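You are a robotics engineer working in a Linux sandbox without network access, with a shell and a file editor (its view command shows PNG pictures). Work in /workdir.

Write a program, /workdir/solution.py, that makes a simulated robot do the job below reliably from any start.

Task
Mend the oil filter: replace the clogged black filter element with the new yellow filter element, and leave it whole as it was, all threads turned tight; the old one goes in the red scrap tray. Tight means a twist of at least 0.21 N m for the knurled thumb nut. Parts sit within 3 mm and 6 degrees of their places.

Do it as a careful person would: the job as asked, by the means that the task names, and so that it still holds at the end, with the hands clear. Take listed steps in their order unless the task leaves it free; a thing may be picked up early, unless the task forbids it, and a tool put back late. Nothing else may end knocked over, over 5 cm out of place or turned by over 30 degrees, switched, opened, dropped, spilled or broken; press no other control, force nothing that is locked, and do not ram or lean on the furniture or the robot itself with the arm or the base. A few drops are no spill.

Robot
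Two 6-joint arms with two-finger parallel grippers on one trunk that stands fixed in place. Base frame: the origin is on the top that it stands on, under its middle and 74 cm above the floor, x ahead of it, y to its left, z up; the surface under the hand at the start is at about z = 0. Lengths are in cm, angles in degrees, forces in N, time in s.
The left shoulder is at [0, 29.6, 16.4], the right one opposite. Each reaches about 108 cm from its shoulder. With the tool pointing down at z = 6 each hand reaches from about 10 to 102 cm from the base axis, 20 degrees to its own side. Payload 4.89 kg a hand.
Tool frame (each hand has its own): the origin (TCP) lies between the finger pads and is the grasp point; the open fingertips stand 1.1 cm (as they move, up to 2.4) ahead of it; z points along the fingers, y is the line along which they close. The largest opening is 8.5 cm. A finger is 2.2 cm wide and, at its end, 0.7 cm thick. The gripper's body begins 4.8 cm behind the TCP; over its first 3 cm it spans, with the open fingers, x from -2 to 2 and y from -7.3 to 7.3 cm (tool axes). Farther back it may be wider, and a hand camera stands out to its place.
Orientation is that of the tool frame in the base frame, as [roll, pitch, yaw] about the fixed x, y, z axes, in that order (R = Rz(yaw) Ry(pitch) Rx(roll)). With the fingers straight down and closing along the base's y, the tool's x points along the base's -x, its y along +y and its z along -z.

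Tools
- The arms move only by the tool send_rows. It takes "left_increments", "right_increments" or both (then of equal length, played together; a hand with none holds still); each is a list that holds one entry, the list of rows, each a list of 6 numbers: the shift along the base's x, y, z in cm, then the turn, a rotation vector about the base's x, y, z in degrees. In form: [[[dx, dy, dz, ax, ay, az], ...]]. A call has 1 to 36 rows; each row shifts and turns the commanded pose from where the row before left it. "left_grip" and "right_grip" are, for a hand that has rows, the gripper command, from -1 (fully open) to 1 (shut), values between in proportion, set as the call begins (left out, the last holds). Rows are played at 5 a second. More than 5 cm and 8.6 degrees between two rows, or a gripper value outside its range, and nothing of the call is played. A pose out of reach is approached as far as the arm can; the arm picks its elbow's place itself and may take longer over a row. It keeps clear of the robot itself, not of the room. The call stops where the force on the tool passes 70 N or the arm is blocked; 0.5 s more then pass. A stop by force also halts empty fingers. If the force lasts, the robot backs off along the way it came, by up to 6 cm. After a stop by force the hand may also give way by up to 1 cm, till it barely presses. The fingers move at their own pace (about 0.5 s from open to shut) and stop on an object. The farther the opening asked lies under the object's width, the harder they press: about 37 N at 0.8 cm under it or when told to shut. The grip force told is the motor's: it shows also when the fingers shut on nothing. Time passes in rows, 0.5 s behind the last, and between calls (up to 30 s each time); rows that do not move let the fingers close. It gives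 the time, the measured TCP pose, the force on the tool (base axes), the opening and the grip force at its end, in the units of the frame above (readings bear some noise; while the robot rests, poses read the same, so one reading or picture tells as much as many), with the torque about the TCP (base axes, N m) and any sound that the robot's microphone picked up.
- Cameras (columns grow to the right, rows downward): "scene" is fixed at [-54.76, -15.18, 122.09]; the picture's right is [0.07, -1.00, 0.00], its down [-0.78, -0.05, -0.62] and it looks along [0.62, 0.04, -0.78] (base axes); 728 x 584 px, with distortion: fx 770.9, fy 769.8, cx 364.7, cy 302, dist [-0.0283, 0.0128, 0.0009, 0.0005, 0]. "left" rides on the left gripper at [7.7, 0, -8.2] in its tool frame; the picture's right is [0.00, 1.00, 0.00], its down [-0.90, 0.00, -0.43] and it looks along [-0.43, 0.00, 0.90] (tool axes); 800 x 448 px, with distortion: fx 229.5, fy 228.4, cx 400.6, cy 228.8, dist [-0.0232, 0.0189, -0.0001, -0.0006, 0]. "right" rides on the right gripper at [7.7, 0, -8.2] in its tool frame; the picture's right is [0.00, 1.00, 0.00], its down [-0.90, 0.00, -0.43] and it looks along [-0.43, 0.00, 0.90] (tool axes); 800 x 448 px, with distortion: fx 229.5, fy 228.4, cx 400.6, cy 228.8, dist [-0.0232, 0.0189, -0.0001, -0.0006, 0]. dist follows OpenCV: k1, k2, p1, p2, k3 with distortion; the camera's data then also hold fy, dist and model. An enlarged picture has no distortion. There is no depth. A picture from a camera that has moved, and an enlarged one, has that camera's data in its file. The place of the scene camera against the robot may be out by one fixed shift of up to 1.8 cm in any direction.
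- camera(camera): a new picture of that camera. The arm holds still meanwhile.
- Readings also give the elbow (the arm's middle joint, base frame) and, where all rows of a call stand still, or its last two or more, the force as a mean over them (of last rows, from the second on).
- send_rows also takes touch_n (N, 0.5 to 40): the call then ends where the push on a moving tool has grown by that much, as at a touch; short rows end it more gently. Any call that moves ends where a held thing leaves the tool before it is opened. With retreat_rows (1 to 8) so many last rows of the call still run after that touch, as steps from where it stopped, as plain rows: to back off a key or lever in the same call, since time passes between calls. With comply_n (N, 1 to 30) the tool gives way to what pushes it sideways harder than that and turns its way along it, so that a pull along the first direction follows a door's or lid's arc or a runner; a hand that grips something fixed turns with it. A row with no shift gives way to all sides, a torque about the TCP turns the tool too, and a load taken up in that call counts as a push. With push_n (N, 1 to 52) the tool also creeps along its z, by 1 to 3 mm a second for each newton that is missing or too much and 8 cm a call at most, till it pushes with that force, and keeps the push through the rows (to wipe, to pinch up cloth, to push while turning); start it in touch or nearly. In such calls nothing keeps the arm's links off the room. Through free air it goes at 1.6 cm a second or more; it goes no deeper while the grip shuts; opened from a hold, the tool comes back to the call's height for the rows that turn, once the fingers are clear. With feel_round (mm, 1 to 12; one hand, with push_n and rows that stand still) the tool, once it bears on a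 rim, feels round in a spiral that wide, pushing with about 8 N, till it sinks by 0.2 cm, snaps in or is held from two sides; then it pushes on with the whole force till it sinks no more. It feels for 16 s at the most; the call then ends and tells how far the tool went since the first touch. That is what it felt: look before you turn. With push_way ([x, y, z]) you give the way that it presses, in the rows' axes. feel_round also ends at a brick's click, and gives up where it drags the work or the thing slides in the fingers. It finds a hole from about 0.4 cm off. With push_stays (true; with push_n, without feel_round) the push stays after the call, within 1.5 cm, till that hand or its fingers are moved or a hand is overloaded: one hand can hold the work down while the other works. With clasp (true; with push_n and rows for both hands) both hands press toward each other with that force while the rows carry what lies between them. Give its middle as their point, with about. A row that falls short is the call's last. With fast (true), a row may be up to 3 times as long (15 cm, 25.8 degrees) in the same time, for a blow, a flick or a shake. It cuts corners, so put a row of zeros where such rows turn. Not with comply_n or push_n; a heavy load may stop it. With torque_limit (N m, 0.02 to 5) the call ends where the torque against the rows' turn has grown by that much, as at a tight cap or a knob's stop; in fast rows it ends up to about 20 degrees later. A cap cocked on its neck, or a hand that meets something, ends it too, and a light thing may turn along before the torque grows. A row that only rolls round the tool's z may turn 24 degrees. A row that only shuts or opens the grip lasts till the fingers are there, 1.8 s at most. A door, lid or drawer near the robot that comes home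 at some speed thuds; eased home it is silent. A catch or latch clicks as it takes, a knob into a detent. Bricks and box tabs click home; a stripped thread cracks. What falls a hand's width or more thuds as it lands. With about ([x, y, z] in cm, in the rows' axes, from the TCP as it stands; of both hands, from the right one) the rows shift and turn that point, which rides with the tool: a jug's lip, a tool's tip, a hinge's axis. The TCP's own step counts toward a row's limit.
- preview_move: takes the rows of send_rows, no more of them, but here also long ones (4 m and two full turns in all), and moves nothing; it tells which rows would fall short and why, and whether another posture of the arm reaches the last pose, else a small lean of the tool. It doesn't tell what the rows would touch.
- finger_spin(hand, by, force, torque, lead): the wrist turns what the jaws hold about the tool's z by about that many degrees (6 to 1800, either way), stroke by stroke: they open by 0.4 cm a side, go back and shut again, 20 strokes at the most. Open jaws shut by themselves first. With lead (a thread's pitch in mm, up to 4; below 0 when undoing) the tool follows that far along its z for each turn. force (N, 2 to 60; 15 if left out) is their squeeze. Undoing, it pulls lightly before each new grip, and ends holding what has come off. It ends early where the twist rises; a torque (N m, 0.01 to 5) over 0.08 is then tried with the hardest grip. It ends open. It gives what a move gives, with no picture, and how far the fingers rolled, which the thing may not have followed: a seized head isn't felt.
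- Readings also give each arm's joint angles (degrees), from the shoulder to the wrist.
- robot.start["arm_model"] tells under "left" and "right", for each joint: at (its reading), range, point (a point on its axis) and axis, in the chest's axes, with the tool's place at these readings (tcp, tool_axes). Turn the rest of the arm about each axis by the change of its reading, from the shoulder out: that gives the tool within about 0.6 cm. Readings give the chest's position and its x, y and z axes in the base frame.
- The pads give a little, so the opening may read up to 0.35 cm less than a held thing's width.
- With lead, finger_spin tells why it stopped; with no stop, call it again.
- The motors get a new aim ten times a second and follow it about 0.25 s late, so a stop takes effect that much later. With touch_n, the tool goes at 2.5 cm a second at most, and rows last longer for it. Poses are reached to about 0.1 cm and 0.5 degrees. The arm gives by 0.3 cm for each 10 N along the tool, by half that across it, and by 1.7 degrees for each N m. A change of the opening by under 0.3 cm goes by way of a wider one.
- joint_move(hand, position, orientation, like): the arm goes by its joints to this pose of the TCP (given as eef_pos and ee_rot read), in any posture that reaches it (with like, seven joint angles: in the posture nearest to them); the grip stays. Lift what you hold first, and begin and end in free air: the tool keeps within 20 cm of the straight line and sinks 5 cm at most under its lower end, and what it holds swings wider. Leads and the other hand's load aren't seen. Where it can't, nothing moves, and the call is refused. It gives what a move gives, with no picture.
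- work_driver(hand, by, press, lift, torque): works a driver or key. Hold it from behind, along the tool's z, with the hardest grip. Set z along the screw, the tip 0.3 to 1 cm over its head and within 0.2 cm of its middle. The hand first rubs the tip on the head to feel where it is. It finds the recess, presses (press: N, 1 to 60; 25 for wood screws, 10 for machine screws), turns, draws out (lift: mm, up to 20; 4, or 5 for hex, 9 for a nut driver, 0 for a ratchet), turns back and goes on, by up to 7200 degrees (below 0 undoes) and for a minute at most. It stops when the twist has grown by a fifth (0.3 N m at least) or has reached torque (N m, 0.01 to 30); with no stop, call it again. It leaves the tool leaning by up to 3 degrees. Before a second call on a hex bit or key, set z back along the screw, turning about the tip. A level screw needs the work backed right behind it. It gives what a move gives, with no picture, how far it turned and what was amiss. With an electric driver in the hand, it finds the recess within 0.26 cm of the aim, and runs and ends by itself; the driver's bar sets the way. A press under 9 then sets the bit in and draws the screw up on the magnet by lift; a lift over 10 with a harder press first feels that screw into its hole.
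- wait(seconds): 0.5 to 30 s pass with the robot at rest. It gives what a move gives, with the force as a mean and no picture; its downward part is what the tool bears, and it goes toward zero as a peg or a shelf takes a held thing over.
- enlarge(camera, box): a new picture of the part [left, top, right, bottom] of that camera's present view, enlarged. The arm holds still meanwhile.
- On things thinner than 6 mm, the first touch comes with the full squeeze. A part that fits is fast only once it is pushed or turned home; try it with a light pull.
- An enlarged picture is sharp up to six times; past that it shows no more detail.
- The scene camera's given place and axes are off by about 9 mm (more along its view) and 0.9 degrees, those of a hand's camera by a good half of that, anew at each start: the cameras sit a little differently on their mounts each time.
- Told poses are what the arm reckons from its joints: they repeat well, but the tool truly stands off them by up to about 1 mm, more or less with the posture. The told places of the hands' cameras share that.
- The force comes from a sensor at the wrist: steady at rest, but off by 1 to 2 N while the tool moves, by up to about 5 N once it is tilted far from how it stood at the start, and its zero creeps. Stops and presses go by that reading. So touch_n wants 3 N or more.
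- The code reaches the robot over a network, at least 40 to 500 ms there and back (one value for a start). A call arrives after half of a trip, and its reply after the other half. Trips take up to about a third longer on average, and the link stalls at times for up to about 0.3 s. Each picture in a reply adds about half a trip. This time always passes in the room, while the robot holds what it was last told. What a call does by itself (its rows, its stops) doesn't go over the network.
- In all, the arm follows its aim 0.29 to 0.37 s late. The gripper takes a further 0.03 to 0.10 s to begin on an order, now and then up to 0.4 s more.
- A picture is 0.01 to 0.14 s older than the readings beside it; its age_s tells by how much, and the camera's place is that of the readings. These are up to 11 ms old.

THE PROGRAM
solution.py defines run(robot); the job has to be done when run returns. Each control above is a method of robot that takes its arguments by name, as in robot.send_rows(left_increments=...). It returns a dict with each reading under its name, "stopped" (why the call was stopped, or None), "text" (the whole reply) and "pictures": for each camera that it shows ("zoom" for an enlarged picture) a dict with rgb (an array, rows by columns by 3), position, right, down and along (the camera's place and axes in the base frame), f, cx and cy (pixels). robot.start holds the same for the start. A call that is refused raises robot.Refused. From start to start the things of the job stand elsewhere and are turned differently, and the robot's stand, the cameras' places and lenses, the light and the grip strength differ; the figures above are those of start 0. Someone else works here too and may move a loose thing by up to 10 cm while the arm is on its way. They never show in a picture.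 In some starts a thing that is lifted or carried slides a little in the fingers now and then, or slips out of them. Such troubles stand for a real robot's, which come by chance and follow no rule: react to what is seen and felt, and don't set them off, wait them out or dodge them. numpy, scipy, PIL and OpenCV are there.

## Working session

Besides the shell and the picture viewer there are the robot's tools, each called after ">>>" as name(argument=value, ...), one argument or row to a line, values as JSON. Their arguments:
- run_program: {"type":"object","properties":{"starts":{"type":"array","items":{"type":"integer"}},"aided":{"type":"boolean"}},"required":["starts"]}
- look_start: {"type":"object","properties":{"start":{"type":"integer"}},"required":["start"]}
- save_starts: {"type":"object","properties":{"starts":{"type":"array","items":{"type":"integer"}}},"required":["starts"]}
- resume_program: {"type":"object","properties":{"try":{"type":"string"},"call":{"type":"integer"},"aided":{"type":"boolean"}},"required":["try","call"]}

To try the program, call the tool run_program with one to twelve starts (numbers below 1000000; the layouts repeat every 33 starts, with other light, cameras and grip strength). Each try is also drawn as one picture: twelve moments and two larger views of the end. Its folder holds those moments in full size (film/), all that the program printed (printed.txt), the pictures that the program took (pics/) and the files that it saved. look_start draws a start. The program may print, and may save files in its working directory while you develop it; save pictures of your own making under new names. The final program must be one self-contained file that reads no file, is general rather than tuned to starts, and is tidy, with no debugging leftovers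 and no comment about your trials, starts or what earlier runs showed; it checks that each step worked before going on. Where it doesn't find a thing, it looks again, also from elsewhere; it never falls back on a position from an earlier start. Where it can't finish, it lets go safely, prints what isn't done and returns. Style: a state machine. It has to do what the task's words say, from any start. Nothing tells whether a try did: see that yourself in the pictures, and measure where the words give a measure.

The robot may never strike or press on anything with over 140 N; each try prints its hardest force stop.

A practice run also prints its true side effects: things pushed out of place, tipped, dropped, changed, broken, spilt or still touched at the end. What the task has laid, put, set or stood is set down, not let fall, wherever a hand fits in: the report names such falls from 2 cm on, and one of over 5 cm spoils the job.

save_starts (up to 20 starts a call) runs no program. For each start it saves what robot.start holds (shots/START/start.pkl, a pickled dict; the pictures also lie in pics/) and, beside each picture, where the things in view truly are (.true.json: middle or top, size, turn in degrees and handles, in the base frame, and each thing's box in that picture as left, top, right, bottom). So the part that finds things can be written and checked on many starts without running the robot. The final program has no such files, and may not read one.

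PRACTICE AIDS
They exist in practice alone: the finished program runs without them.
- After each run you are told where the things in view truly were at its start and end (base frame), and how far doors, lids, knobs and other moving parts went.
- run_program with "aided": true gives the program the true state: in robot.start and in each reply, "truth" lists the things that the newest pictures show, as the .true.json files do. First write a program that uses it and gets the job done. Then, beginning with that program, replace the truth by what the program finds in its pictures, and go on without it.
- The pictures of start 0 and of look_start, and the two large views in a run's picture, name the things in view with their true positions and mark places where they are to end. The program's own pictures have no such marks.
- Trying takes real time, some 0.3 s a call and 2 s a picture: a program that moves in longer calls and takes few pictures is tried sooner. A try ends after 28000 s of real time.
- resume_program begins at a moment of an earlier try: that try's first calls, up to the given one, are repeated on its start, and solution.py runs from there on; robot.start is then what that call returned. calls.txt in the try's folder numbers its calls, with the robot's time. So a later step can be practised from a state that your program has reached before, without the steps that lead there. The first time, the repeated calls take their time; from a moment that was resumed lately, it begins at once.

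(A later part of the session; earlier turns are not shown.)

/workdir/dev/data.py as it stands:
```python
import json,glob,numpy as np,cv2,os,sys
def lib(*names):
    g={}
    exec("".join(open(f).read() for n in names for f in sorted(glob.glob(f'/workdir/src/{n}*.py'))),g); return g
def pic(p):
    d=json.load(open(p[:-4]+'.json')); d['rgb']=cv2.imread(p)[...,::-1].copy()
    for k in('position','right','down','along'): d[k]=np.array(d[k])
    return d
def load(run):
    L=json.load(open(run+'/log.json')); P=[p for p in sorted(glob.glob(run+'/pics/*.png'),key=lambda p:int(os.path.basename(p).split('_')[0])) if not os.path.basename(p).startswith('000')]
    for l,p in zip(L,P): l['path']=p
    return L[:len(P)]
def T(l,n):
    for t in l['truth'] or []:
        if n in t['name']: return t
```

```bash
cd /workdir && cat src/60_work.py
```

```text
# The thumb nut.
LEAD = 0.125 / 360      # how far its thread takes it for each degree
NUT_OPENING = 4.8       # the opening at which the fingers swing round it
NUT_GRIP = 1.55         # the TCP's height over its middle
NUT_LOOSE = 13.65       # the height of its middle at the thread's end
PULL_FORCE = 2.5        # N; a nut that holds back harder is on its thread
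SEAT_TORQUE = 0.12      # N m; the twist at which it has met the housing
TIGHT_TORQUE = 0.33     # N m; the job asks for 0.21

# Dragging a part out of a corner: how far, and the (pitch, roll) by which the hand may lean.
DRAG = 5.0
DRAG_LEANS = ((0, 0), (25, 0), (50, 0), (-25, 0), (0, 35), (0, -35))


class Fitter(Lookout):
    """Takes parts up, sets them down and fits them."""

    def take(self, part):
        """Get the part into the right hand, upright, from wherever it is."""
        hand = self.right
        for holder in (self.left, self.right):
            if holder.load and (holder is self.left or holder.load is not part or part.misses
                                or not self.sits_well(hand)):
                self.set_aside(holder)
        if part.place == LOST:
            self.find(self.busy_hand(), part)
        if part.place == FILTER:
            self.lift_off(part)
        elif part.place == TABLE:
            self.bring_in_reach(part)
            self.pick_up(hand, part, part.grips_from_above(part.pose))

    def busy_hand(self):
        return self.right if self.left.resting is not None else self.left

    @staticmethod
    def sits_well(hand):
        return abs(hand.grasp[3]) < 8 and abs(hand.grasp[0]) < 0.7 and hand.grasp[2] > -hand.load.grip - 1.3

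    def bring_in_reach(self, part):
        """Move and turn a loose part till it stands where the right hand can take it from above."""
        for least in [ROOMY if part is self.new else 0.5] + [0.5] * 7:
            if part.place != TABLE:
                break
            part.slack = 0.0
            if (part.upright() and part.misses < 2 and not self.in_tray(part)
                    and self.stance(self.right, part.grips_from_above(part.pose), part.opening, part).room > least):
                return
            hand, stance = self.best_grip(part)
            if stance.room < NO_ROOM or part.misses > 2:
                self.drag_clear(part)
            else:
                self.pick_up(hand, part, stance.goal[None])
                self.set_aside(hand)
        raise Trouble(f"the {part.name} does not stand where it was put")

    def best_hand(self, goals, opening, part, cost, onward=0.0):
        stances = {hand: self.stance(hand, goals, opening, part, cost + 0.3 * (hand is self.left), onward)
                   for hand in (self.right, self.left)}
        return max(stances.items(), key=lambda entry: entry[1].merit)

    def best_grip(self, part):
        """The hand and the stance that get at the part with the least slack; after a miss, others get a turn."""
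        grips, cost = part.grips(part.pose)
        cost = cost + self.dice.random(len(cost)) * 2 * (part.misses > 0)
        for part.slack in (0.0, 0.8, 1.5):
            hand, stance = self.best_hand(grips, part.opening, part, cost)
            if stance.room > NO_ROOM:
                break
        return hand, stance

    def best_drag(self, part):
        """The hand that can drag a cornered part toward the open, its stance at the drag's end, and the drag."""
        ways = np.c_[np.cos(np.radians(YAWS)), np.sin(np.radians(YAWS)), np.zeros((len(YAWS), 4))]
        things = np.vstack([self.obstacles(part)] + [[*arm.links.base[:2], 3, 9] for arm in (self.left, self.right)])
        merits = sum(gap(part.balls() + far * ways[:, None, :4], things) for far in (2, 5))
        turns = np.array([(yaw, *lean) for lean in DRAG_LEANS for yaw in YAWS])
        for ahead in (-0.8, 0.8 * part.radius):
            for way in np.argsort(-merits)[:10:3]:
                point = np.r_[part.pose[:2] + (DRAG + ahead) * ways[way, :2], part.top()]
                cost = 0.5 * np.abs(np.sin(np.radians(turns[:, 0] - YAWS[way]))) + 0.03 * np.abs(turns[:, 1:]).sum(1)
                goals = np.array([tips_on(point, *turn) for turn in turns])
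                hand, stance = self.best_hand(goals, 0.0, part, cost, -DRAG * ways[way])
                if stance.room > NO_ROOM:
                    return hand, stance, DRAG * ways[way]
        raise Trouble(f"no hand gets at the {part.name}")

    def drag_clear(self, part):
        """Roll or slide a cornered part out: the shut fingers come down in the open, reach in and press on its top."""
        part.slack, part.misses = 1.0, 0
        hand, stance, drag = self.best_drag(part)
        end = self.take_stance(hand, stance)
        hand.shut()
        if not hand.feel(end[2] + 1.2 - hand.aim[2], 4, 1.0):
            hand.play(between(hand.aim, hand.aim - drag, 1.0), touch_n=4)
            hand.feel(-1.2 - min(part.top() - 0.8, 1.8), 4, 0.2)
            pressing = raised(hand.aim, -0.18)
            hand.play([pressing, *between(pressing, np.r_[end[:2], pressing[2:]], 0.4)])
        hand.rise_to(TRAVEL_Z)
        self.find(hand, part)

    def pick_up(self, hand, part, grips):
        """Take a loose part up, looking at it again from just above it and from between the fingers."""
        grip, planned = self.hover(hand, grips, part.opening, part), part.pose
        hand.open(part.opening)
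        for height in (part.top() + 4.8, grip[2]):
            height += part.pose[2] - planned[2]
            if hand.feel(height - hand.aim[2], 5, 1.0) and hand.aim[2] > height + 0.8:
                part.place, part.misses = LOST, part.misses + 1
                raise Trouble(f"the fingers met something on the way to the {part.name}")
            if not self.examine(hand, part):
                part.place, part.misses = LOST, part.misses + 1
                raise Trouble(f"the {part.name} is not where it was")
            change = np.r_[part.pose[:3] - planned[:3], wrap(part.pose[3:] - planned[3:])]
            if apart(part.pose, planned) > 1.5 or np.abs(change[3:5]).max() > 25:
                part.misses += 1
                raise Trouble(f"the {part.name} does not lie as it seemed from afar")
            hand.settle(np.r_[grip[:2] + change[:2], hand.aim[2], grip[3] + change[3], grip[4:]], 0.1)
        self.grip(hand, part)
        hand.rise_to(max(self.travel_height(hand, hand.aim), hand.aim[2] + 6))
        part.slack, part.misses = 0.0, 0
        self.measure_grasp(hand)

    @staticmethod
    def grip(hand, part):
        """Shut the fingers, and check by their width that they hold the part."""
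        hand.note_grasp(part.pose)
        if abs(hand.shut() - 2 * part.radius) > 0.45:
            part.place, part.misses = LOST, part.misses + 1
            raise Trouble(f"the fingers did not close on the {part.name}")
        hand.grasp[1] = 0
        hand.load, part.place = part, HAND

    def lift_off(self, part):
        """Draw a part off the stud."""
        hand = self.right
        if part is self.nut:
            self.unscrew()
        else:
            part.pose[:2] = self.stud
            grip = self.hover(hand, part.grips_from_above(part.pose), part.opening, FILTER)
            hand.open(part.opening)
            if not self.on_stud(hand, part):
                part.place = LOST
                raise Trouble(f"the {part.name} does not show on the filter")
            self.come_down(hand, np.r_[part.pose[:2] if part.pose[2] > part.seat + 0.5 else self.stud,
                                       max(part.pose[2] - 0.3, part.seat) + part.grip, grip[3:]])
            part.pose[:3] = hand.measured()[:3] - part.grip * UP
            self.grip(hand, part)
        if hand.feel(self.travel_height(hand, hand.aim) - hand.aim[2], 10, 1.0):
            raise Trouble(f"the {part.name} did not come up: {hand.reading['stopped']}")
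        self.measure_grasp(hand)

    @staticmethod
    def come_down(hand, goal):
        """Line the open hand up above goal and lower it there."""
        hand.settle(np.r_[goal[:2], hand.aim[2], goal[3:]])
        if hand.feel(goal[2] - hand.aim[2], 5, 1.0):
            raise Trouble("the fingers met something on the way down")

    def lower(self, hand, z):
        """Lower the load till it bears on something; returns how far its middle then is above z."""
        way = hand.load_pose()[2] - z
        if way < 1 or not hand.feel(0.6 - way, 4, 0.4):
            hand.feel(z - 0.7 - hand.load_pose()[2], 4, 0.2)
        self.measure_grasp(hand)
        return hand.load_pose()[2] - z

    def let_go(self, hand, place):
        """Leave the load where it is and rise clear of it."""
        part = hand.load
        part.place, part.pose, part.misses = place, hand.load_pose(), 0
        hand.open(part.opening)
        hand.rise_to(TRAVEL_Z)

    def stand(self, hand, target, still_there=None):
        """Lower the load to the pose target and let go; still_there checks the place once more from close by."""
        part = hand.load
        seen = self.measure_grasp(hand)
        if seen and still_there is None and not hand.view().is_bare(target, part.radius + 1.2):
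            raise Trouble(f"the place for the {part.name} is taken")
        goal = hand.pose_for(target)
        hand.move(np.r_[goal[:2], min(hand.aim[2], goal[2] + 8.5), goal[3:]])
        blocked = hand.feel(goal[2] + 3.2 - hand.aim[2], 5, 1.0)
        if still_there and not still_there():
            raise Trouble(f"the place for the {part.name} has changed")
        if blocked or self.lower(hand, target[2]) > (1.1 if seen and part.misses < 2 else 3.0):
            part.misses += 1
            raise Trouble(f"the {part.name} did not come down on its place")
        self.let_go(hand, TABLE)
        part.pose[2:] = target[2:]
        if not self.examine(hand, part):
            self.find(hand, part)

    def set_aside(self, hand):
        """Put the load on a free place of the table: upright if the hand can lean that far, else on its side."""
        part = hand.load
        pitch = set_down_pitch(hand.grasp[3])
        xy, goals = self.free_spot(hand, pitch)
        self.taken_spots.append(xy)
        goal = self.hover(hand, goals, part.opening)
        self.stand(hand, pose(xy, part.middle(pitch), goal[3], pitch))
        self.taken_spots.pop()

    def set_down_here(self, hand):
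        """Lower the load straight down on whatever is under it, and let go."""
        hand.feel(FINGER_TIP - hand.aim[2], 4, 0.4)
        self.let_go(hand, TABLE)

    def put_in_tray(self, hand):
        """Stand the load in the scrap tray, as near its middle as the arm has room for."""
        part, planned = hand.load, self.tray
        z = TRAY_FLOOR + part.height / 2
        shifts = np.array([[x, y, 0] for x in (0, -2.2, 2.2) for y in (0, -3, 3)]) @ turn_of(planned).T
        goals = np.vstack([self.set_downs(hand, planned[:3] + shift, z) for shift in shifts])
        goal = self.hover(hand, goals, part.opening, cost=np.repeat(0.2 * apart(shifts, (0, 0)), len(YAWS)))
        above = hand.aim
        self.find_tray(hand)
        if apart(self.tray, planned) > 1.5 or apart(hand.aim, above) > 0.5:
            raise Trouble("the scrap tray has been moved")
        target = pose(hand.load_pose(), z, goal[3])
        self.stand(hand, target, lambda: TRAY_SHAPE.likeness(hand.view(), self.tray) > 0.65)

    def aim_at_stud(self, hand):
        """Hold the load upright just over the stud's tip."""
        part = hand.load
        for _ in range(2):
            if not self.measure_grasp(hand) or not self.sits_well(hand):
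                self.set_aside(hand)
                raise Trouble(f"the {part.name} sat badly in the fingers")
            hand.settle(hand.pose_for(pose(self.stud, STUD_TIP + 0.7 + part.height / 2, hand.aim[3])))

    def slide_on(self, part):
        """Bring a part down over the stud, and feel it in where it meets a rim on the way to its seat."""
        hand = self.right
        self.take(part)
        self.hover(hand, self.set_downs(hand, self.stud, part.seat), part.opening, FILTER)
        self.aim_at_stud(hand)
        for _ in range(4):
            if self.lower(hand, part.seat) < 0.3:
                self.let_go(hand, FILTER)
                return
            if not self.sits_well(hand):
                break
            hand.play([hand.aim] * 5, push_n=10, feel_round=3)
        part.misses += 1
        raise Trouble(f"the {part.name} does not go down over the stud")

    def seated(self, part):
        """Whether the part sits on its seat, as the right hand sees it from above."""
        hand = self.right
        if apart(hand.aim, self.stud) > 1 or hand.aim[2] > TRAVEL_Z + 1:
            self.hover(hand, np.array([pose(self.stud, TRAVEL_Z, yaw) for yaw in YAWS]), hand.opening)
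        if not self.on_stud(hand, part):
            self.find(hand, part)
        return part.place == FILTER and abs(part.pose[2] - part.seat) < 0.35

    def arc(self):
        """The widest range of yaws through which the right hand can turn the nut."""
        hand = self.right
        self.hover(hand, np.array([pose(self.stud, self.nut.seat + NUT_GRIP, yaw) for yaw in YAWS]),
                   NUT_OPENING, FILTER)
        yaws = hand.links.facing(hand.aim) + np.arange(-150.0, 151.0, 5.0)
        poses = np.array([pose(self.stud, self.nut.seat + NUT_GRIP, yaw) for yaw in yaws])
        obstacles = np.vstack([self.obstacles(FILTER), self.left.balls()])
        runs = ndimage.label(hand.links.clearance(poses, NUT_OPENING, obstacles) > 0.8)[0]
        free = yaws[runs == np.bincount(runs)[1:].argmax() + 1] if runs.any() else []
        if len(free) < 19:
            raise Trouble("no room to turn the nut")
        return free[0], free[-1]

    def open_round_nut(self, yaw):
        """Bring the open fingers round the nut on the stud."""
        hand = self.right
        hand.open(NUT_OPENING)
        self.travel(hand, pose(self.stud, TRAVEL_Z, yaw))
        if not self.on_stud(hand, self.nut):
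            self.nut.place = LOST
            raise Trouble("the thumb nut does not show on the filter")
        self.nut.pose = pose(self.stud, max(self.nut.pose[2] - 0.1, self.nut.seat), 0)
        self.come_down(hand, pose(self.stud, self.nut.pose[2] + NUT_GRIP, yaw))

    def swing_to(self, yaw):
        """Let go of the nut and turn the open hand round it."""
        hand, goal = self.right, pose(self.stud, self.nut.pose[2] + NUT_GRIP, yaw)
        hand.open(NUT_OPENING)
        hand.follow(between(hand.aim, goal, turn=22), still=2)
        hand.settle(goal, 0.06)

    def gauge_stud(self):
        """Grip the tight nut from two sides: that draws the hand onto the stud's axis.

        Returns close views of the nut between the fingers.
        """
        hand, (low, _) = self.right, self.arc()
        self.open_round_nut(low + 90)
        lines, views = [], []
        for yaw in (low + 90, low):
            hand.settle(pose(self.stud, hand.aim[2], yaw))
            if abs(hand.shut() - 2 * self.nut.radius) > 0.45:
                raise Trouble("the fingers did not close on the thumb nut")
            closing = axes_of(hand.measured())[:2, 1]
            lines.append(np.r_[closing, closing @ hand.measured()[:2]])
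            views.append(hand.close_view(NUT_SHAPE, self.nut.pose))
            hand.open(NUT_OPENING)
        self.stud = np.linalg.solve(np.array(lines)[:, :2], np.array(lines)[:, 2])
        hand.rise_to(TRAVEL_Z)
        return views

    def pull_at_nut(self):
        """Shut the fingers on the nut and lift them a little; returns how hard its thread holds them back."""
        hand = self.right
        hand.rest()
        level, free_force = hand.aim, hand.read("ft_force")[2]
        hand.follow([raised(level, 0.35)], opening=0, pause=5, still=3)
        pull = free_force - hand.read("ft_force")[2]
        if abs(hand.read("grip_width") - 2 * self.nut.radius) > 0.45:
            self.nut.place = LOST
            raise Trouble("the thumb nut has left the stud")
        hand.follow([level])
        return pull

    def turn_nut(self, by, **options):
        """One stroke with the nut in the fingers, following its thread; returns whether the twist stopped it."""
        hand = self.right
        rise = np.clip(self.nut.pose[2] + LEAD * by, self.nut.seat, NUT_LOOSE) - self.nut.pose[2]
        stopped = hand.play(between(hand.aim, hand.aim + (0, 0, rise, by, 0, 0), turn=20), still=2, **options)
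        if stopped and "torque" not in stopped:
            raise Trouble(f"the right arm stopped: {stopped}")
        self.nut.pose[2] += rise
        self.nut.place, hand.load = FILTER, None
        return stopped is not None

    def unscrew(self):
        """Turn the nut off, stroke by stroke, and end holding it."""
        low, high = self.arc()
        self.open_round_nut(low)
        for _ in range(int(3300 / (high - low)) + 1):
            if self.pull_at_nut() < PULL_FORCE:
                self.grip(self.right, self.nut)
                return
            self.turn_nut(high - low)
            self.swing_to(low)
        raise Trouble("the thumb nut has not come off")

    def set_nut_on_stud(self, yaw):
        """Bring the nut down on the stud's tip and keep hold of it."""
        hand, nut = self.right, self.nut
        self.travel(hand, pose(self.stud, TRAVEL_Z, yaw))
        self.aim_at_stud(hand)
        if abs(hand.grasp[3]) > 3 or hand.grasp[2] < -nut.grip - 0.7:
            self.set_aside(hand)
            raise Trouble("the thumb nut sat badly in the fingers")
        if abs(self.lower(hand, NUT_LOOSE + 0.1)) > 0.5:
            nut.misses += 1
            raise Trouble("the thumb nut has missed the stud")
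        hand.move(raised(hand.aim, -0.1))
        nut.pose = pose(self.stud, NUT_LOOSE, 0)

    def screw_down(self):
        """Turn the nut on, stroke by stroke, till it meets the housing; returns the middle of the strokes."""
        hand, nut = self.right, self.nut
        if nut.place == LOST:
            self.find(hand, nut)
        if nut.place != FILTER:
            self.take(nut)
        low, high = self.arc()
        if hand.load:
            self.set_nut_on_stud(high)
        else:
            self.open_round_nut(high)
            hand.shut()
        for turned_by in np.arange(0, 3400, high - low):
            if self.turn_nut(low - high, torque_limit=SEAT_TORQUE):
                nut.pose[2] = nut.seat
                return (low + high) / 2
            self.swing_to(high)
            if self.pull_at_nut() < PULL_FORCE:
                nut.pose[2] = NUT_LOOSE
                if turned_by > 800:
                    self.grip(hand, nut)
                    nut.misses += 1
                    raise Trouble("the thumb nut has not caught its thread")
        raise Trouble("the thumb nut has not come to its seat")

    def tighten(self, yaw):
        """Turn the seated nut on in small steps till the wrist has twice read enough twist."""
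        hand = self.right
        self.swing_to(yaw + 25)
        hand.rest()
        zero = hand.read("ft_torque")[2]
        hand.shut()
        twists = [0.0, 0.0]
        while sorted(twists)[-2] < TIGHT_TORQUE and len(twists) < 18:
            hand.follow([hand.aim - (0, 0, 0, 3, 0, 0)], still=1)
            twists.append(hand.read("ft_torque")[2] - zero)
        hand.open(NUT_OPENING)
        hand.rise_to(TRAVEL_Z)
        if sorted(twists)[-2] < TIGHT_TORQUE - 0.07:
            raise Trouble("the thumb nut has not come tight")
        return sorted(twists)[-2]
```

```bash
cd /workdir && cat src/70_job.py; cat dev/fuzz.py
```

```text
class Job(Fitter):
    """The state machine: each state does one step, checks it and names the next state.

    look_round -> learn_left_camera -> learn_right_camera -> get_element_ready -> remove_nut -> remove_housing
    -> scrap_old_element -> fit_new_element -> fit_housing -> fit_nut -> check_work

    A state that meets trouble is entered again, up to TRIES times, and picks up from where things then are.
    """

    TRIES = 14

    def look_round(self):
        for hand in (self.left, self.right):
            if hand.aim[2] < LOOKOUT_Z:
                hand.rise_to(LOOKOUT_Z)
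        self.survey()
        return self.learn_left_camera

    def learn_left_camera(self):
        self.stud = self.learn_camera(self.left, self.views_round_nut(self.left), 1.0)
        self.nut.pose[:2] = self.stud
        return self.learn_right_camera

    def learn_right_camera(self):
        views = self.views_round_nut(self.right)
        self.stud = self.learn_camera(self.right, views, 1.0)
        self.learn_camera(self.right, views + self.gauge_stud(), 0.04)
        return self.get_element_ready

    def get_element_ready(self):
        self.put_by(self.new)
        return self.remove_nut

    def put_by(self, part):
        """Get the part, from wherever it is, to stand on the table within the right hand's reach."""
        if part.place == LOST:
            self.find(self.busy_hand(), part)
        if part.place == FILTER:
            self.lift_off(part)
        for hand in (self.left, self.right):
            if hand.load:
                self.set_aside(hand)
        self.bring_in_reach(part)

    def remove_nut(self):
        self.put_by(self.nut)
        return self.remove_housing

    def remove_housing(self):
        self.put_by(self.housing)
        return self.scrap_old_element

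    def scrap_old_element(self):
        if self.old.place == LOST:
            self.find(self.right, self.old)
        if not self.in_tray(self.old):
            self.take(self.old)
            self.put_in_tray(self.right)
        self.find_tray(self.right)
        if not self.in_tray(self.old):
            raise Trouble("the old element is not in the tray")
        return self.check_work if self.nut.place == FILTER else self.fit_new_element

    def fit(self, part):
        """Get the part, from wherever it is, onto its seat round the stud."""
        if part.place == LOST:
            self.find(self.busy_hand(), part)
        if part.place != FILTER or not self.seated(part):
            self.slide_on(part)
            if not self.seated(part):
                raise Trouble(f"the {part.name} does not sit on its seat")

    def fit_new_element(self):
        self.fit(self.new)
        return self.fit_housing

    def fit_housing(self):
        self.fit(self.housing)
        return self.fit_nut

    def fit_nut(self):
        twist = self.tighten(self.screw_down())
        print(f"The thumb nut is tightened with {twist:.2f} N m.")
        if not self.seated(self.nut):
            self.put_by(self.nut)
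            raise Trouble("the thumb nut came tight above its seat")
        return self.check_work

    def check_work(self):
        hand = self.right
        self.hover(hand, np.array([pose(self.old.pose, TRAVEL_Z + 4, yaw) for yaw in YAWS]), hand.opening)
        if not self.examine(hand, self.old):
            self.find(hand, self.old)
        self.find_tray(hand)
        if not self.in_tray(self.old):
            return self.scrap_old_element
        self.park(hand, 45)
        return None

    def recover(self):
        """Get the hands up and clear again, with their loads if they still have them."""
        for hand in (self.right, self.left):
            if hand.resting is not None:
                continue
            hand.rest()
            part, width = hand.load, hand.read("grip_width")
            if part and width < 2 * part.radius - 0.8:
                if width > 0.5:
                    self.set_down_here(hand)
                part.place, part.pose, hand.load = LOST, hand.load_pose(), None
            if not hand.load and hand.read("gripper_force") > 5:
                hand.open(max(width + 1.6, part.opening if part else 0))
            height = self.travel_height(hand, hand.aim)
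            if height > hand.aim[2] + 0.3 and hand.work_free(height) and hand.load:
                self.let_go(hand, FILTER if apart(hand.aim, self.stud) < 2 else LOST)

    def give_up(self, step):
        """Leave things safe, and say what is not done."""
        for hand in (self.right, self.left):
            for put_down in (self.set_aside, self.set_aside, self.set_aside, self.set_down_here):
                if hand.load:
                    self.attempt(put_down, hand)
        print(f"Not done: stopped at the step '{step.replace('_', ' ')}'.")
        for part in self.parts:
            print(f"The {part.name} is {part.place}.")

    def attempt(self, action, *arguments):
        """Run an action and return its result; after any trouble get clear and return the action itself."""
        try:
            return action(*arguments)
        except Exception as trouble:
            print(f"Trouble: {trouble}.")
        try:
            self.recover()
        except Exception as trouble:
            print(f"Trouble while getting clear: {trouble}.")
        return action

    def run(self):
        state, entered = self.look_round, Counter()
        while state:
            entered[state] += 1
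            if entered[state] > self.TRIES:
                self.give_up(state.__name__)
                return
            state = self.attempt(state)
        print("Done: the new element is in, the nut is tight and the old element is in the tray.")


def run(robot):
    Job(robot).run()
"""Offline logic fuzz: kinematic fake robot, mocked vision, random slips and moves.  usage: fuzz.py from to [slip] [v]"""
import os; os.environ['OMP_NUM_THREADS']=os.environ['OPENBLAS_NUM_THREADS']='1'
import sys,pickle,time,traceback,collections; sys.path.insert(0,'/workdir/dev')
from data import *
g=lib('10','20','30','40','50','60','70'); globals().update(g)
np.set_printoptions(precision=1,suppress=True,linewidth=200)
SC=pickle.load(open('/workdir/dev/scenes.pkl','rb'))
VERB='v' in sys.argv
def to_pose(c,a):
    pitch=np.degrees(np.arccos(np.clip(a[2],-1,1))); return pose(c,c[2],np.degrees(np.arctan2(a[1],a[0])) if 1<pitch<179 else 0,pitch)
class Refused(Exception): pass
class Fake:
    Refused=Refused
    def __init__(s,seed,slip):
        s.rng=np.random.default_rng(seed); s.slip=slip; s.layout=seed%33; s.sc=sc=SC[s.layout]
        s.start=pickle.load(open(f'/workdir/shots/{s.layout}/start.pkl','rb'))
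        s.W=W=Bench(s); W.stud,W.tray,W.leaflet,W.wall=sc['stud'].copy(),sc['tray'].copy(),sc['leaflet'],sc['wall']
        W.new.place,W.new.pose=TABLE,sc['new'].copy()
        for p in W.parts[:3]: p.pose=pose(W.stud,p.seat,0)
        s.H={'left':W.left,'right':W.right}; s.width={'left':8.5,'right':8.5}; s.cmd=dict(s.width); s.held={'left':None,'right':None}
        s.events=[]; s.n=0; s.turns=6.3*360; s.slips=0; s.moves=0; s.log=[]; s.maxslips=s.rng.integers(1,5); s.maxmoves=s.rng.integers(0,3)
    def ev(s,*a):
        s.events.append(a[0]); s.say('EVENT',*a,'|',stack())
    def say(s,*a): s.log.append(' '.join(map(str,(s.n,)+a)))
    def truth(s,part): return next(p for p in s.W.parts if p.name==part.name)
    def reply(s,stopped=None):
        r={'stopped':stopped}
        for n,h in s.H.items():
            r[n+'_eef_pos']=h.aim[:3].copy(); r[n+'_ee_rot']=Rotation.from_matrix(axes_of(h.aim)).as_euler('xyz',degrees=True)
            r[n+'_grip_width']=s.width[n]; r[n+'_gripper_force']=37 if s.cmd[n]<0.01 else 0
            r[n+'_ft_force']=np.zeros(3); r[n+'_ft_torque']=np.zeros(3)
        return r
    def wait(s,seconds): s.n+=1; return s.reply()
    def free(s,p,far=0.0):
        W=s.W; o=W.obstacles(p); o=o[o[:,2]<8]; o=o[len(MAST[MAST[:,2]<8]):]
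        o=np.vstack([o,[[0,0,1,4.0]]]+[[[*h.links.base[:2],1,7.5]] for h in s.H.values()])
        o[:,3]-=0.3
        return gap(p.balls()[None],o)[0]>far and W.in_sight(np.r_[W.stud,30],p.pose) and p.pose[0]>-18 and abs(p.pose[1])<52
    def scatter(s,p,xy,scale):
        for k in range(3000):
            pitch=s.rng.choice([0,90,180],p=[.3,.6,.1]) if p.bulk else s.rng.choice([0,90],p=[.3,.7])
            a=s.rng.uniform(0,6.283); d=s.rng.exponential(scale)+k/100
            p.place=TABLE; p.pose=pose(xy[:2]+d*np.array([np.cos(a),np.sin(a)]),p.middle(pitch),s.rng.uniform(-180,180) if pitch==90 else 0,pitch)
            if s.W.in_tray(p): p.pose[2]+=0.4
            if s.free(p): return
    def release(s,n):
        p=s.held[n][0]; s.held[n]=None; W=s.W
        if apart(p.pose,W.stud)<0.6 and p.pose[4]<10:
            p.place=FILTER; p.pose=pose(W.stud,p.pose[2] if p is W.nut else p.seat,0); return
        pitch=round(p.pose[4]/90)*90; floor=0.4*bool(np.all(np.abs((p.pose[:3]-W.tray[:3])@turn_of(W.tray))[:2]<TRAY_HALF))
        if p.pose[2]-p.middle(pitch)-floor>1.9: s.ev('let fall',p.name,p.pose); s.scatter(p,p.pose,3); return
        p.place=TABLE; p.pose=pose(p.pose,p.middle(pitch)+floor,p.pose[3],pitch)
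    def floor(s,p):
        W=s.W
        if apart(p.pose,W.stud)<0.6: return 13.75 if p is W.nut else p.seat
        tray=np.all(np.abs((p.pose[:3]-W.tray[:3])@turn_of(W.tray))[:2]<TRAY_HALF)
        return p.middle(p.pose[4])+0.4*tray
    def someone(s,p):
        if s.moves<s.maxmoves and s.rng.random()<0.25 and p.place==TABLE:
            old=p.pose.copy(); s.moves+=1
            for _ in range(200):
                a=s.rng.uniform(0,6.283); p.pose=old+np.r_[s.rng.uniform(3,10)*np.array([np.cos(a),np.sin(a)]),0,0,0,0]
                if s.free(p,1.0) and not s.W.in_tray(p): s.say('MOVED',p.name,p.pose); return
            p.pose=old
    def send_rows(s,touch_n=None,**k):
        s.n+=1
        if s.n>2500: raise SystemExit('too many calls')
        n='left' if 'left_increments' in k else 'right'; h=s.H[n]; o=s.W.other(h); W=s.W
        rows=np.array(k[n+'_increments'][0]); stopped=None
        tilt=np.linalg.norm(np.cross(rows[:,3:],axes_of(h.aim)[:,2]),axis=1); ang=np.linalg.norm(rows[:,3:],axis=1)
        if len(rows)>36 or (np.linalg.norm(rows[:,:3],axis=1)>5).any() or (ang>np.where((tilt<0.3)&(np.linalg.norm(rows[:,:3],axis=1)<0.1),24,8.6)).any():
            s.ev('refused',n); raise Refused('row steps farther than a row can')
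        if n+'_grip' in k:
            s.cmd[n]=c=(1-k[n+'_grip'])/2*8.5
            if s.held[n]:
                if c>s.width[n]: s.release(n); s.width[n]=c
            else:
                if c<0.01:
                    for p in W.parts:
                        if p.place==HAND or (p.place==FILTER and any(q.place==FILTER and q.seat>p.seat for q in W.parts)): continue
                        rel=(p.pose[:3]-h.aim[:3])@axes_of(h.aim)
                        if abs(rel[1])<0.8 and np.linalg.norm(rel)<p.height/2+2.3 and s.width[n]>2*p.radius:
                            if p is W.nut and p.place==FILTER and s.turns>0: c=3.2; break
                            s.held[n]=(p,rel*(1,0,1),turn_of(p.pose)[:,2]@axes_of(h.aim)); p.place=HAND; c=2*p.radius; break
                s.width[n]=c
        poses=[]; x,A=h.aim[:3],axes_of(h.aim)
        for r in rows:
            x=x+r[:3]; A=Rotation.from_rotvec(r[3:],degrees=True).as_matrix()@A; a=angles_of(A); prev=poses[-1] if poses else h.aim
            a[0]=prev[3]+wrap(a[0]-prev[3]); poses.append(np.r_[x,a])
        poses=np.array(poses)
        if np.abs(rows).max()<1e-6: return s.reply()
        inner,middle,hand,reach=h.links.balls(poses,s.width[n])
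        moving=np.concatenate([inner[:,6:],middle,hand],1)
        own=(np.linalg.norm(hand[:,:,None,:3]-inner[:,None,:,:3],axis=3)-hand[:,:,None,3]-inner[:,None,:,3]).min((1,2))
        bad={'other arm':gap(moving,o.links.as_obstacle(o.aim))<-0.5,'mast':gap(moving,MAST)<-0.4,'own':own<1.7,'joint':np.abs(poses[:,3]-h.links.facing(poses))>175}
        things={'leaflet':gap(moving,W.leaflet)<-1.2,'wall':gap(moving,W.wall)<-1.0}
        for p in W.parts:
            if p.place==TABLE: things[p.name]=gap(moving[:,:-8],p.balls())<-1.0
        top=max([0.5]+[p.radius for p in W.parts if p.place==FILTER])
        things['filter']=gap(moving[:,:-8],chain((*W.stud,5),(*W.stud,STUD_TIP-top),top,7))<-0.8
        seen=set(); carry=s.held[n] and len(rows)>2 and s.slips<s.maxslips and s.rng.random()<s.slip; when=s.rng.integers(len(rows))
        for i,p in enumerate(poses):
            why=[w for w in bad if bad[w][i]]
            if why: s.ev('fell short: '+why[0],n,p); break
            if s.held[n]:
                q,rel,ax=s.held[n]; A=axes_of(p); old=q.pose; q.pose=to_pose(p[:3]+A@rel,A@ax)
                if p[2]<h.aim[2]-0.01 and q.pose[2]<s.floor(q)-1e-6 and touch_n:
                    dz=s.floor(q)-q.pose[2]; q.pose[2]+=dz; h.aim=raised(p,dz); stopped='touch'; break
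                for w,b in [('leaflet',W.leaflet),('mast',MAST)]+[(t.name,t.balls()) for t in W.parts if t.place==TABLE]:
                    if gap(q.balls()[None],b)[0]<-1.0 and ('load',w) not in seen: seen.add(('load',w)); s.ev('load hits '+w,q.name,q.pose)
                if carry and i==when and q.pose[2]>s.floor(q)+1.5:
                    s.held[n]=None; s.width[n]=0; s.slips+=1; s.scatter(q,q.pose,1+q.pose[2]/3); s.say('SLIP',q.name,q.pose,'|',stack())
                    h.aim=p; stopped='the held thing left the tool'; break
            elif s.width[n]<0.5 and touch_n and p[2]<h.aim[2]:
                t=[q for q in W.parts if q.place==TABLE and apart(q.pose,p)<q.radius and p[2]-FINGER_TIP<q.top()]
                if t: s.pressed=t[0]; h.aim=p; stopped='touch'; break
            elif getattr(s,'pressed',None):
                if p[2]>h.aim[2]+0.2: s.pressed=None
                else: s.pressed.pose[:2]+=p[:2]-h.aim[:2]
            h.aim=p
            for w in things:
                if things[w][i] and w not in seen: seen.add(w); s.ev('arm hits '+w,n,p)
        return s.reply(stopped)
def stack(): return '/'.join(f.name for f in traceback.extract_stack() if f.filename=='<string>' and f.name not in('run','attempt','play','follow'))
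class Eye:
    def __init__(s,hand): s.hand=hand; s.v=hand.whole_view(); s.position=s.v.position; s.picture=None
    def sees(s,p):
        px=s.v.project(p[:3]); F=s.hand.robot
        block=np.vstack([F.W.leaflet,MAST[MAST[:,2]>8],F.W.other(F.H[s.hand.name]).balls()-(0,0,0,3)])
        return (px>15).all() and (px<s.v.size-15).all() and (p[:3]-s.position)@s.v.axes[2]>3 and gap(chain(s.position,p[:3],0,30)[None],block)[0]>-0.5
    def is_bare(s,xy,r): return all(apart(p.pose,xy)>r+p.radius for p in s.hand.robot.W.parts if p.place==TABLE)
Hand.view=lambda h:Eye(h)
Hand.close_view=lambda h,*a:Eye(h)
TRAY_SHAPE.likeness=lambda v,p:1.0
g['colour_cast']=lambda p:np.ones(3)
class FJ(Job):
    def __init__(s,F): super().__init__(F); s.F=F
    def survey(s):
        s.park(s.left,-60)
        for xy in STATIONS: s.travel(s.right,pose(xy,LOOKOUT_Z,0)); s.right.move(s.right.aim+(0,4,0,0,0,0))
        W=s.F.W; s.stud,s.tray,s.leaflet,s.wall=W.stud.copy(),W.tray.copy(),W.leaflet,W.wall
        for p,q in zip(s.parts,W.parts): p.pose,p.place=q.pose.copy(),q.place
    def learn_camera(s,*a): return s.stud
    def find_tray(s,hand): pass
    def examine(s,hand,part,guesses=None):
        t=s.F.truth(part)
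        if t.place==HAND or not Eye(hand).sees(t.pose): return False
        for p in [part.pose] if guesses is None else guesses:
            if np.linalg.norm(p[:3]-t.pose[:3])<2 and abs(turn_of(p)[:,2]@turn_of(t.pose)[:,2])>0.7:
                q=t.pose.copy()
                if not part.bulk:
                    if q[4]>160: q[3:5]=0
                    elif q[4]>20 and turn_of(p)[:,2]@turn_of(q)[:,2]<0: q[3]=wrap(q[3]+180)
                if q[4]%180<1 or q[4]>179: q[3]=p[3]
                part.pose=q; return True
        return False
    def likely_poses(s,part,view):
        t=s.F.truth(part)
        if view.sees(t.pose) and s.F.rng.random()<0.8: yield [t.pose.copy()]
    def measure_grasp(s,hand):
        held=s.F.held[hand.name]
        if not held: raise Trouble('slipped out')
        return True
    def pick_up(s,hand,part,grips):
        s.F.someone(s.F.truth(part)); s.F.say('pick_up',hand.name,part.name,part.pose,grips[0] if len(grips)==1 else '',part.slack); return super().pick_up(hand,part,grips)
    def drag_clear(s,part): s.F.say('drag_clear',part.name,part.pose); return super().drag_clear(part)
    def pull_at_nut(s):
        s.right.shut(); return 9.0 if s.F.turns>0 else 0.0
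    def turn_nut(s,by,**o):
        F=s.F
        if F.held['right']: F.release('right'); F.turns=1
        super().turn_nut(by); F.turns-=by; F.turns=min(max(F.turns,0),6.3*360); F.W.nut.pose[2]=13.65-0.8*F.turns/(6.3*360)
        return F.turns>=6.3*360
    def tighten(s,yaw): s.swing_to(yaw+25); s.right.rise_to(TRAVEL_Z); return 0.4
def one(a):
    seed,slip=a; F=Fake(seed,slip); t=time.time()
    def pr(*a):
        F.say(*a)
        if sys.exc_info()[0] not in (None,Trouble,Refused): F.ev('EXCEPTION',traceback.format_exc())
    g['print']=pr
    try: FJ(F).run()
    except SystemExit as e: F.ev(str(e))
    W=F.W; ok=all(p.place==FILTER for p in (W.nut,W.housing,W.new)) and W.in_tray(W.old) and F.log[-1].split()[1]=='Done:'
    open(f'/tmp/fuzz/{seed}.txt','w').write('\n'.join(F.log)+'\n')
    last=[l for l in F.log if 'Trouble' in l][-1:] if not ok else ''
    return seed,ok,F.slips,F.n,dict(collections.Counter(F.events)),last,round(time.time()-t)
if __name__=='__main__':
    os.makedirs('/tmp/fuzz',exist_ok=True)
    from multiprocessing import Pool
    a,b=int(sys.argv[1]),int(sys.argv[2]); slip=float(sys.argv[3]) if len(sys.argv)>3 else 0.08
    seeds=range(a,b) if b>a else [int(x) for x in sys.argv[4:] if x!='v']
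    good=tot=slips=0; E=collections.Counter()
    for r in Pool(2).imap_unordered(one,[(s,slip) for s in seeds]):
        tot+=1; good+=r[1]; slips+=r[2]; E.update(r[4].keys())
        if not r[1] or r[4] or VERB: print('L%d'%(r[0]%33),*r,flush=True)
    print('ok',good,'of',tot,'slips',slips,dict(E))
```

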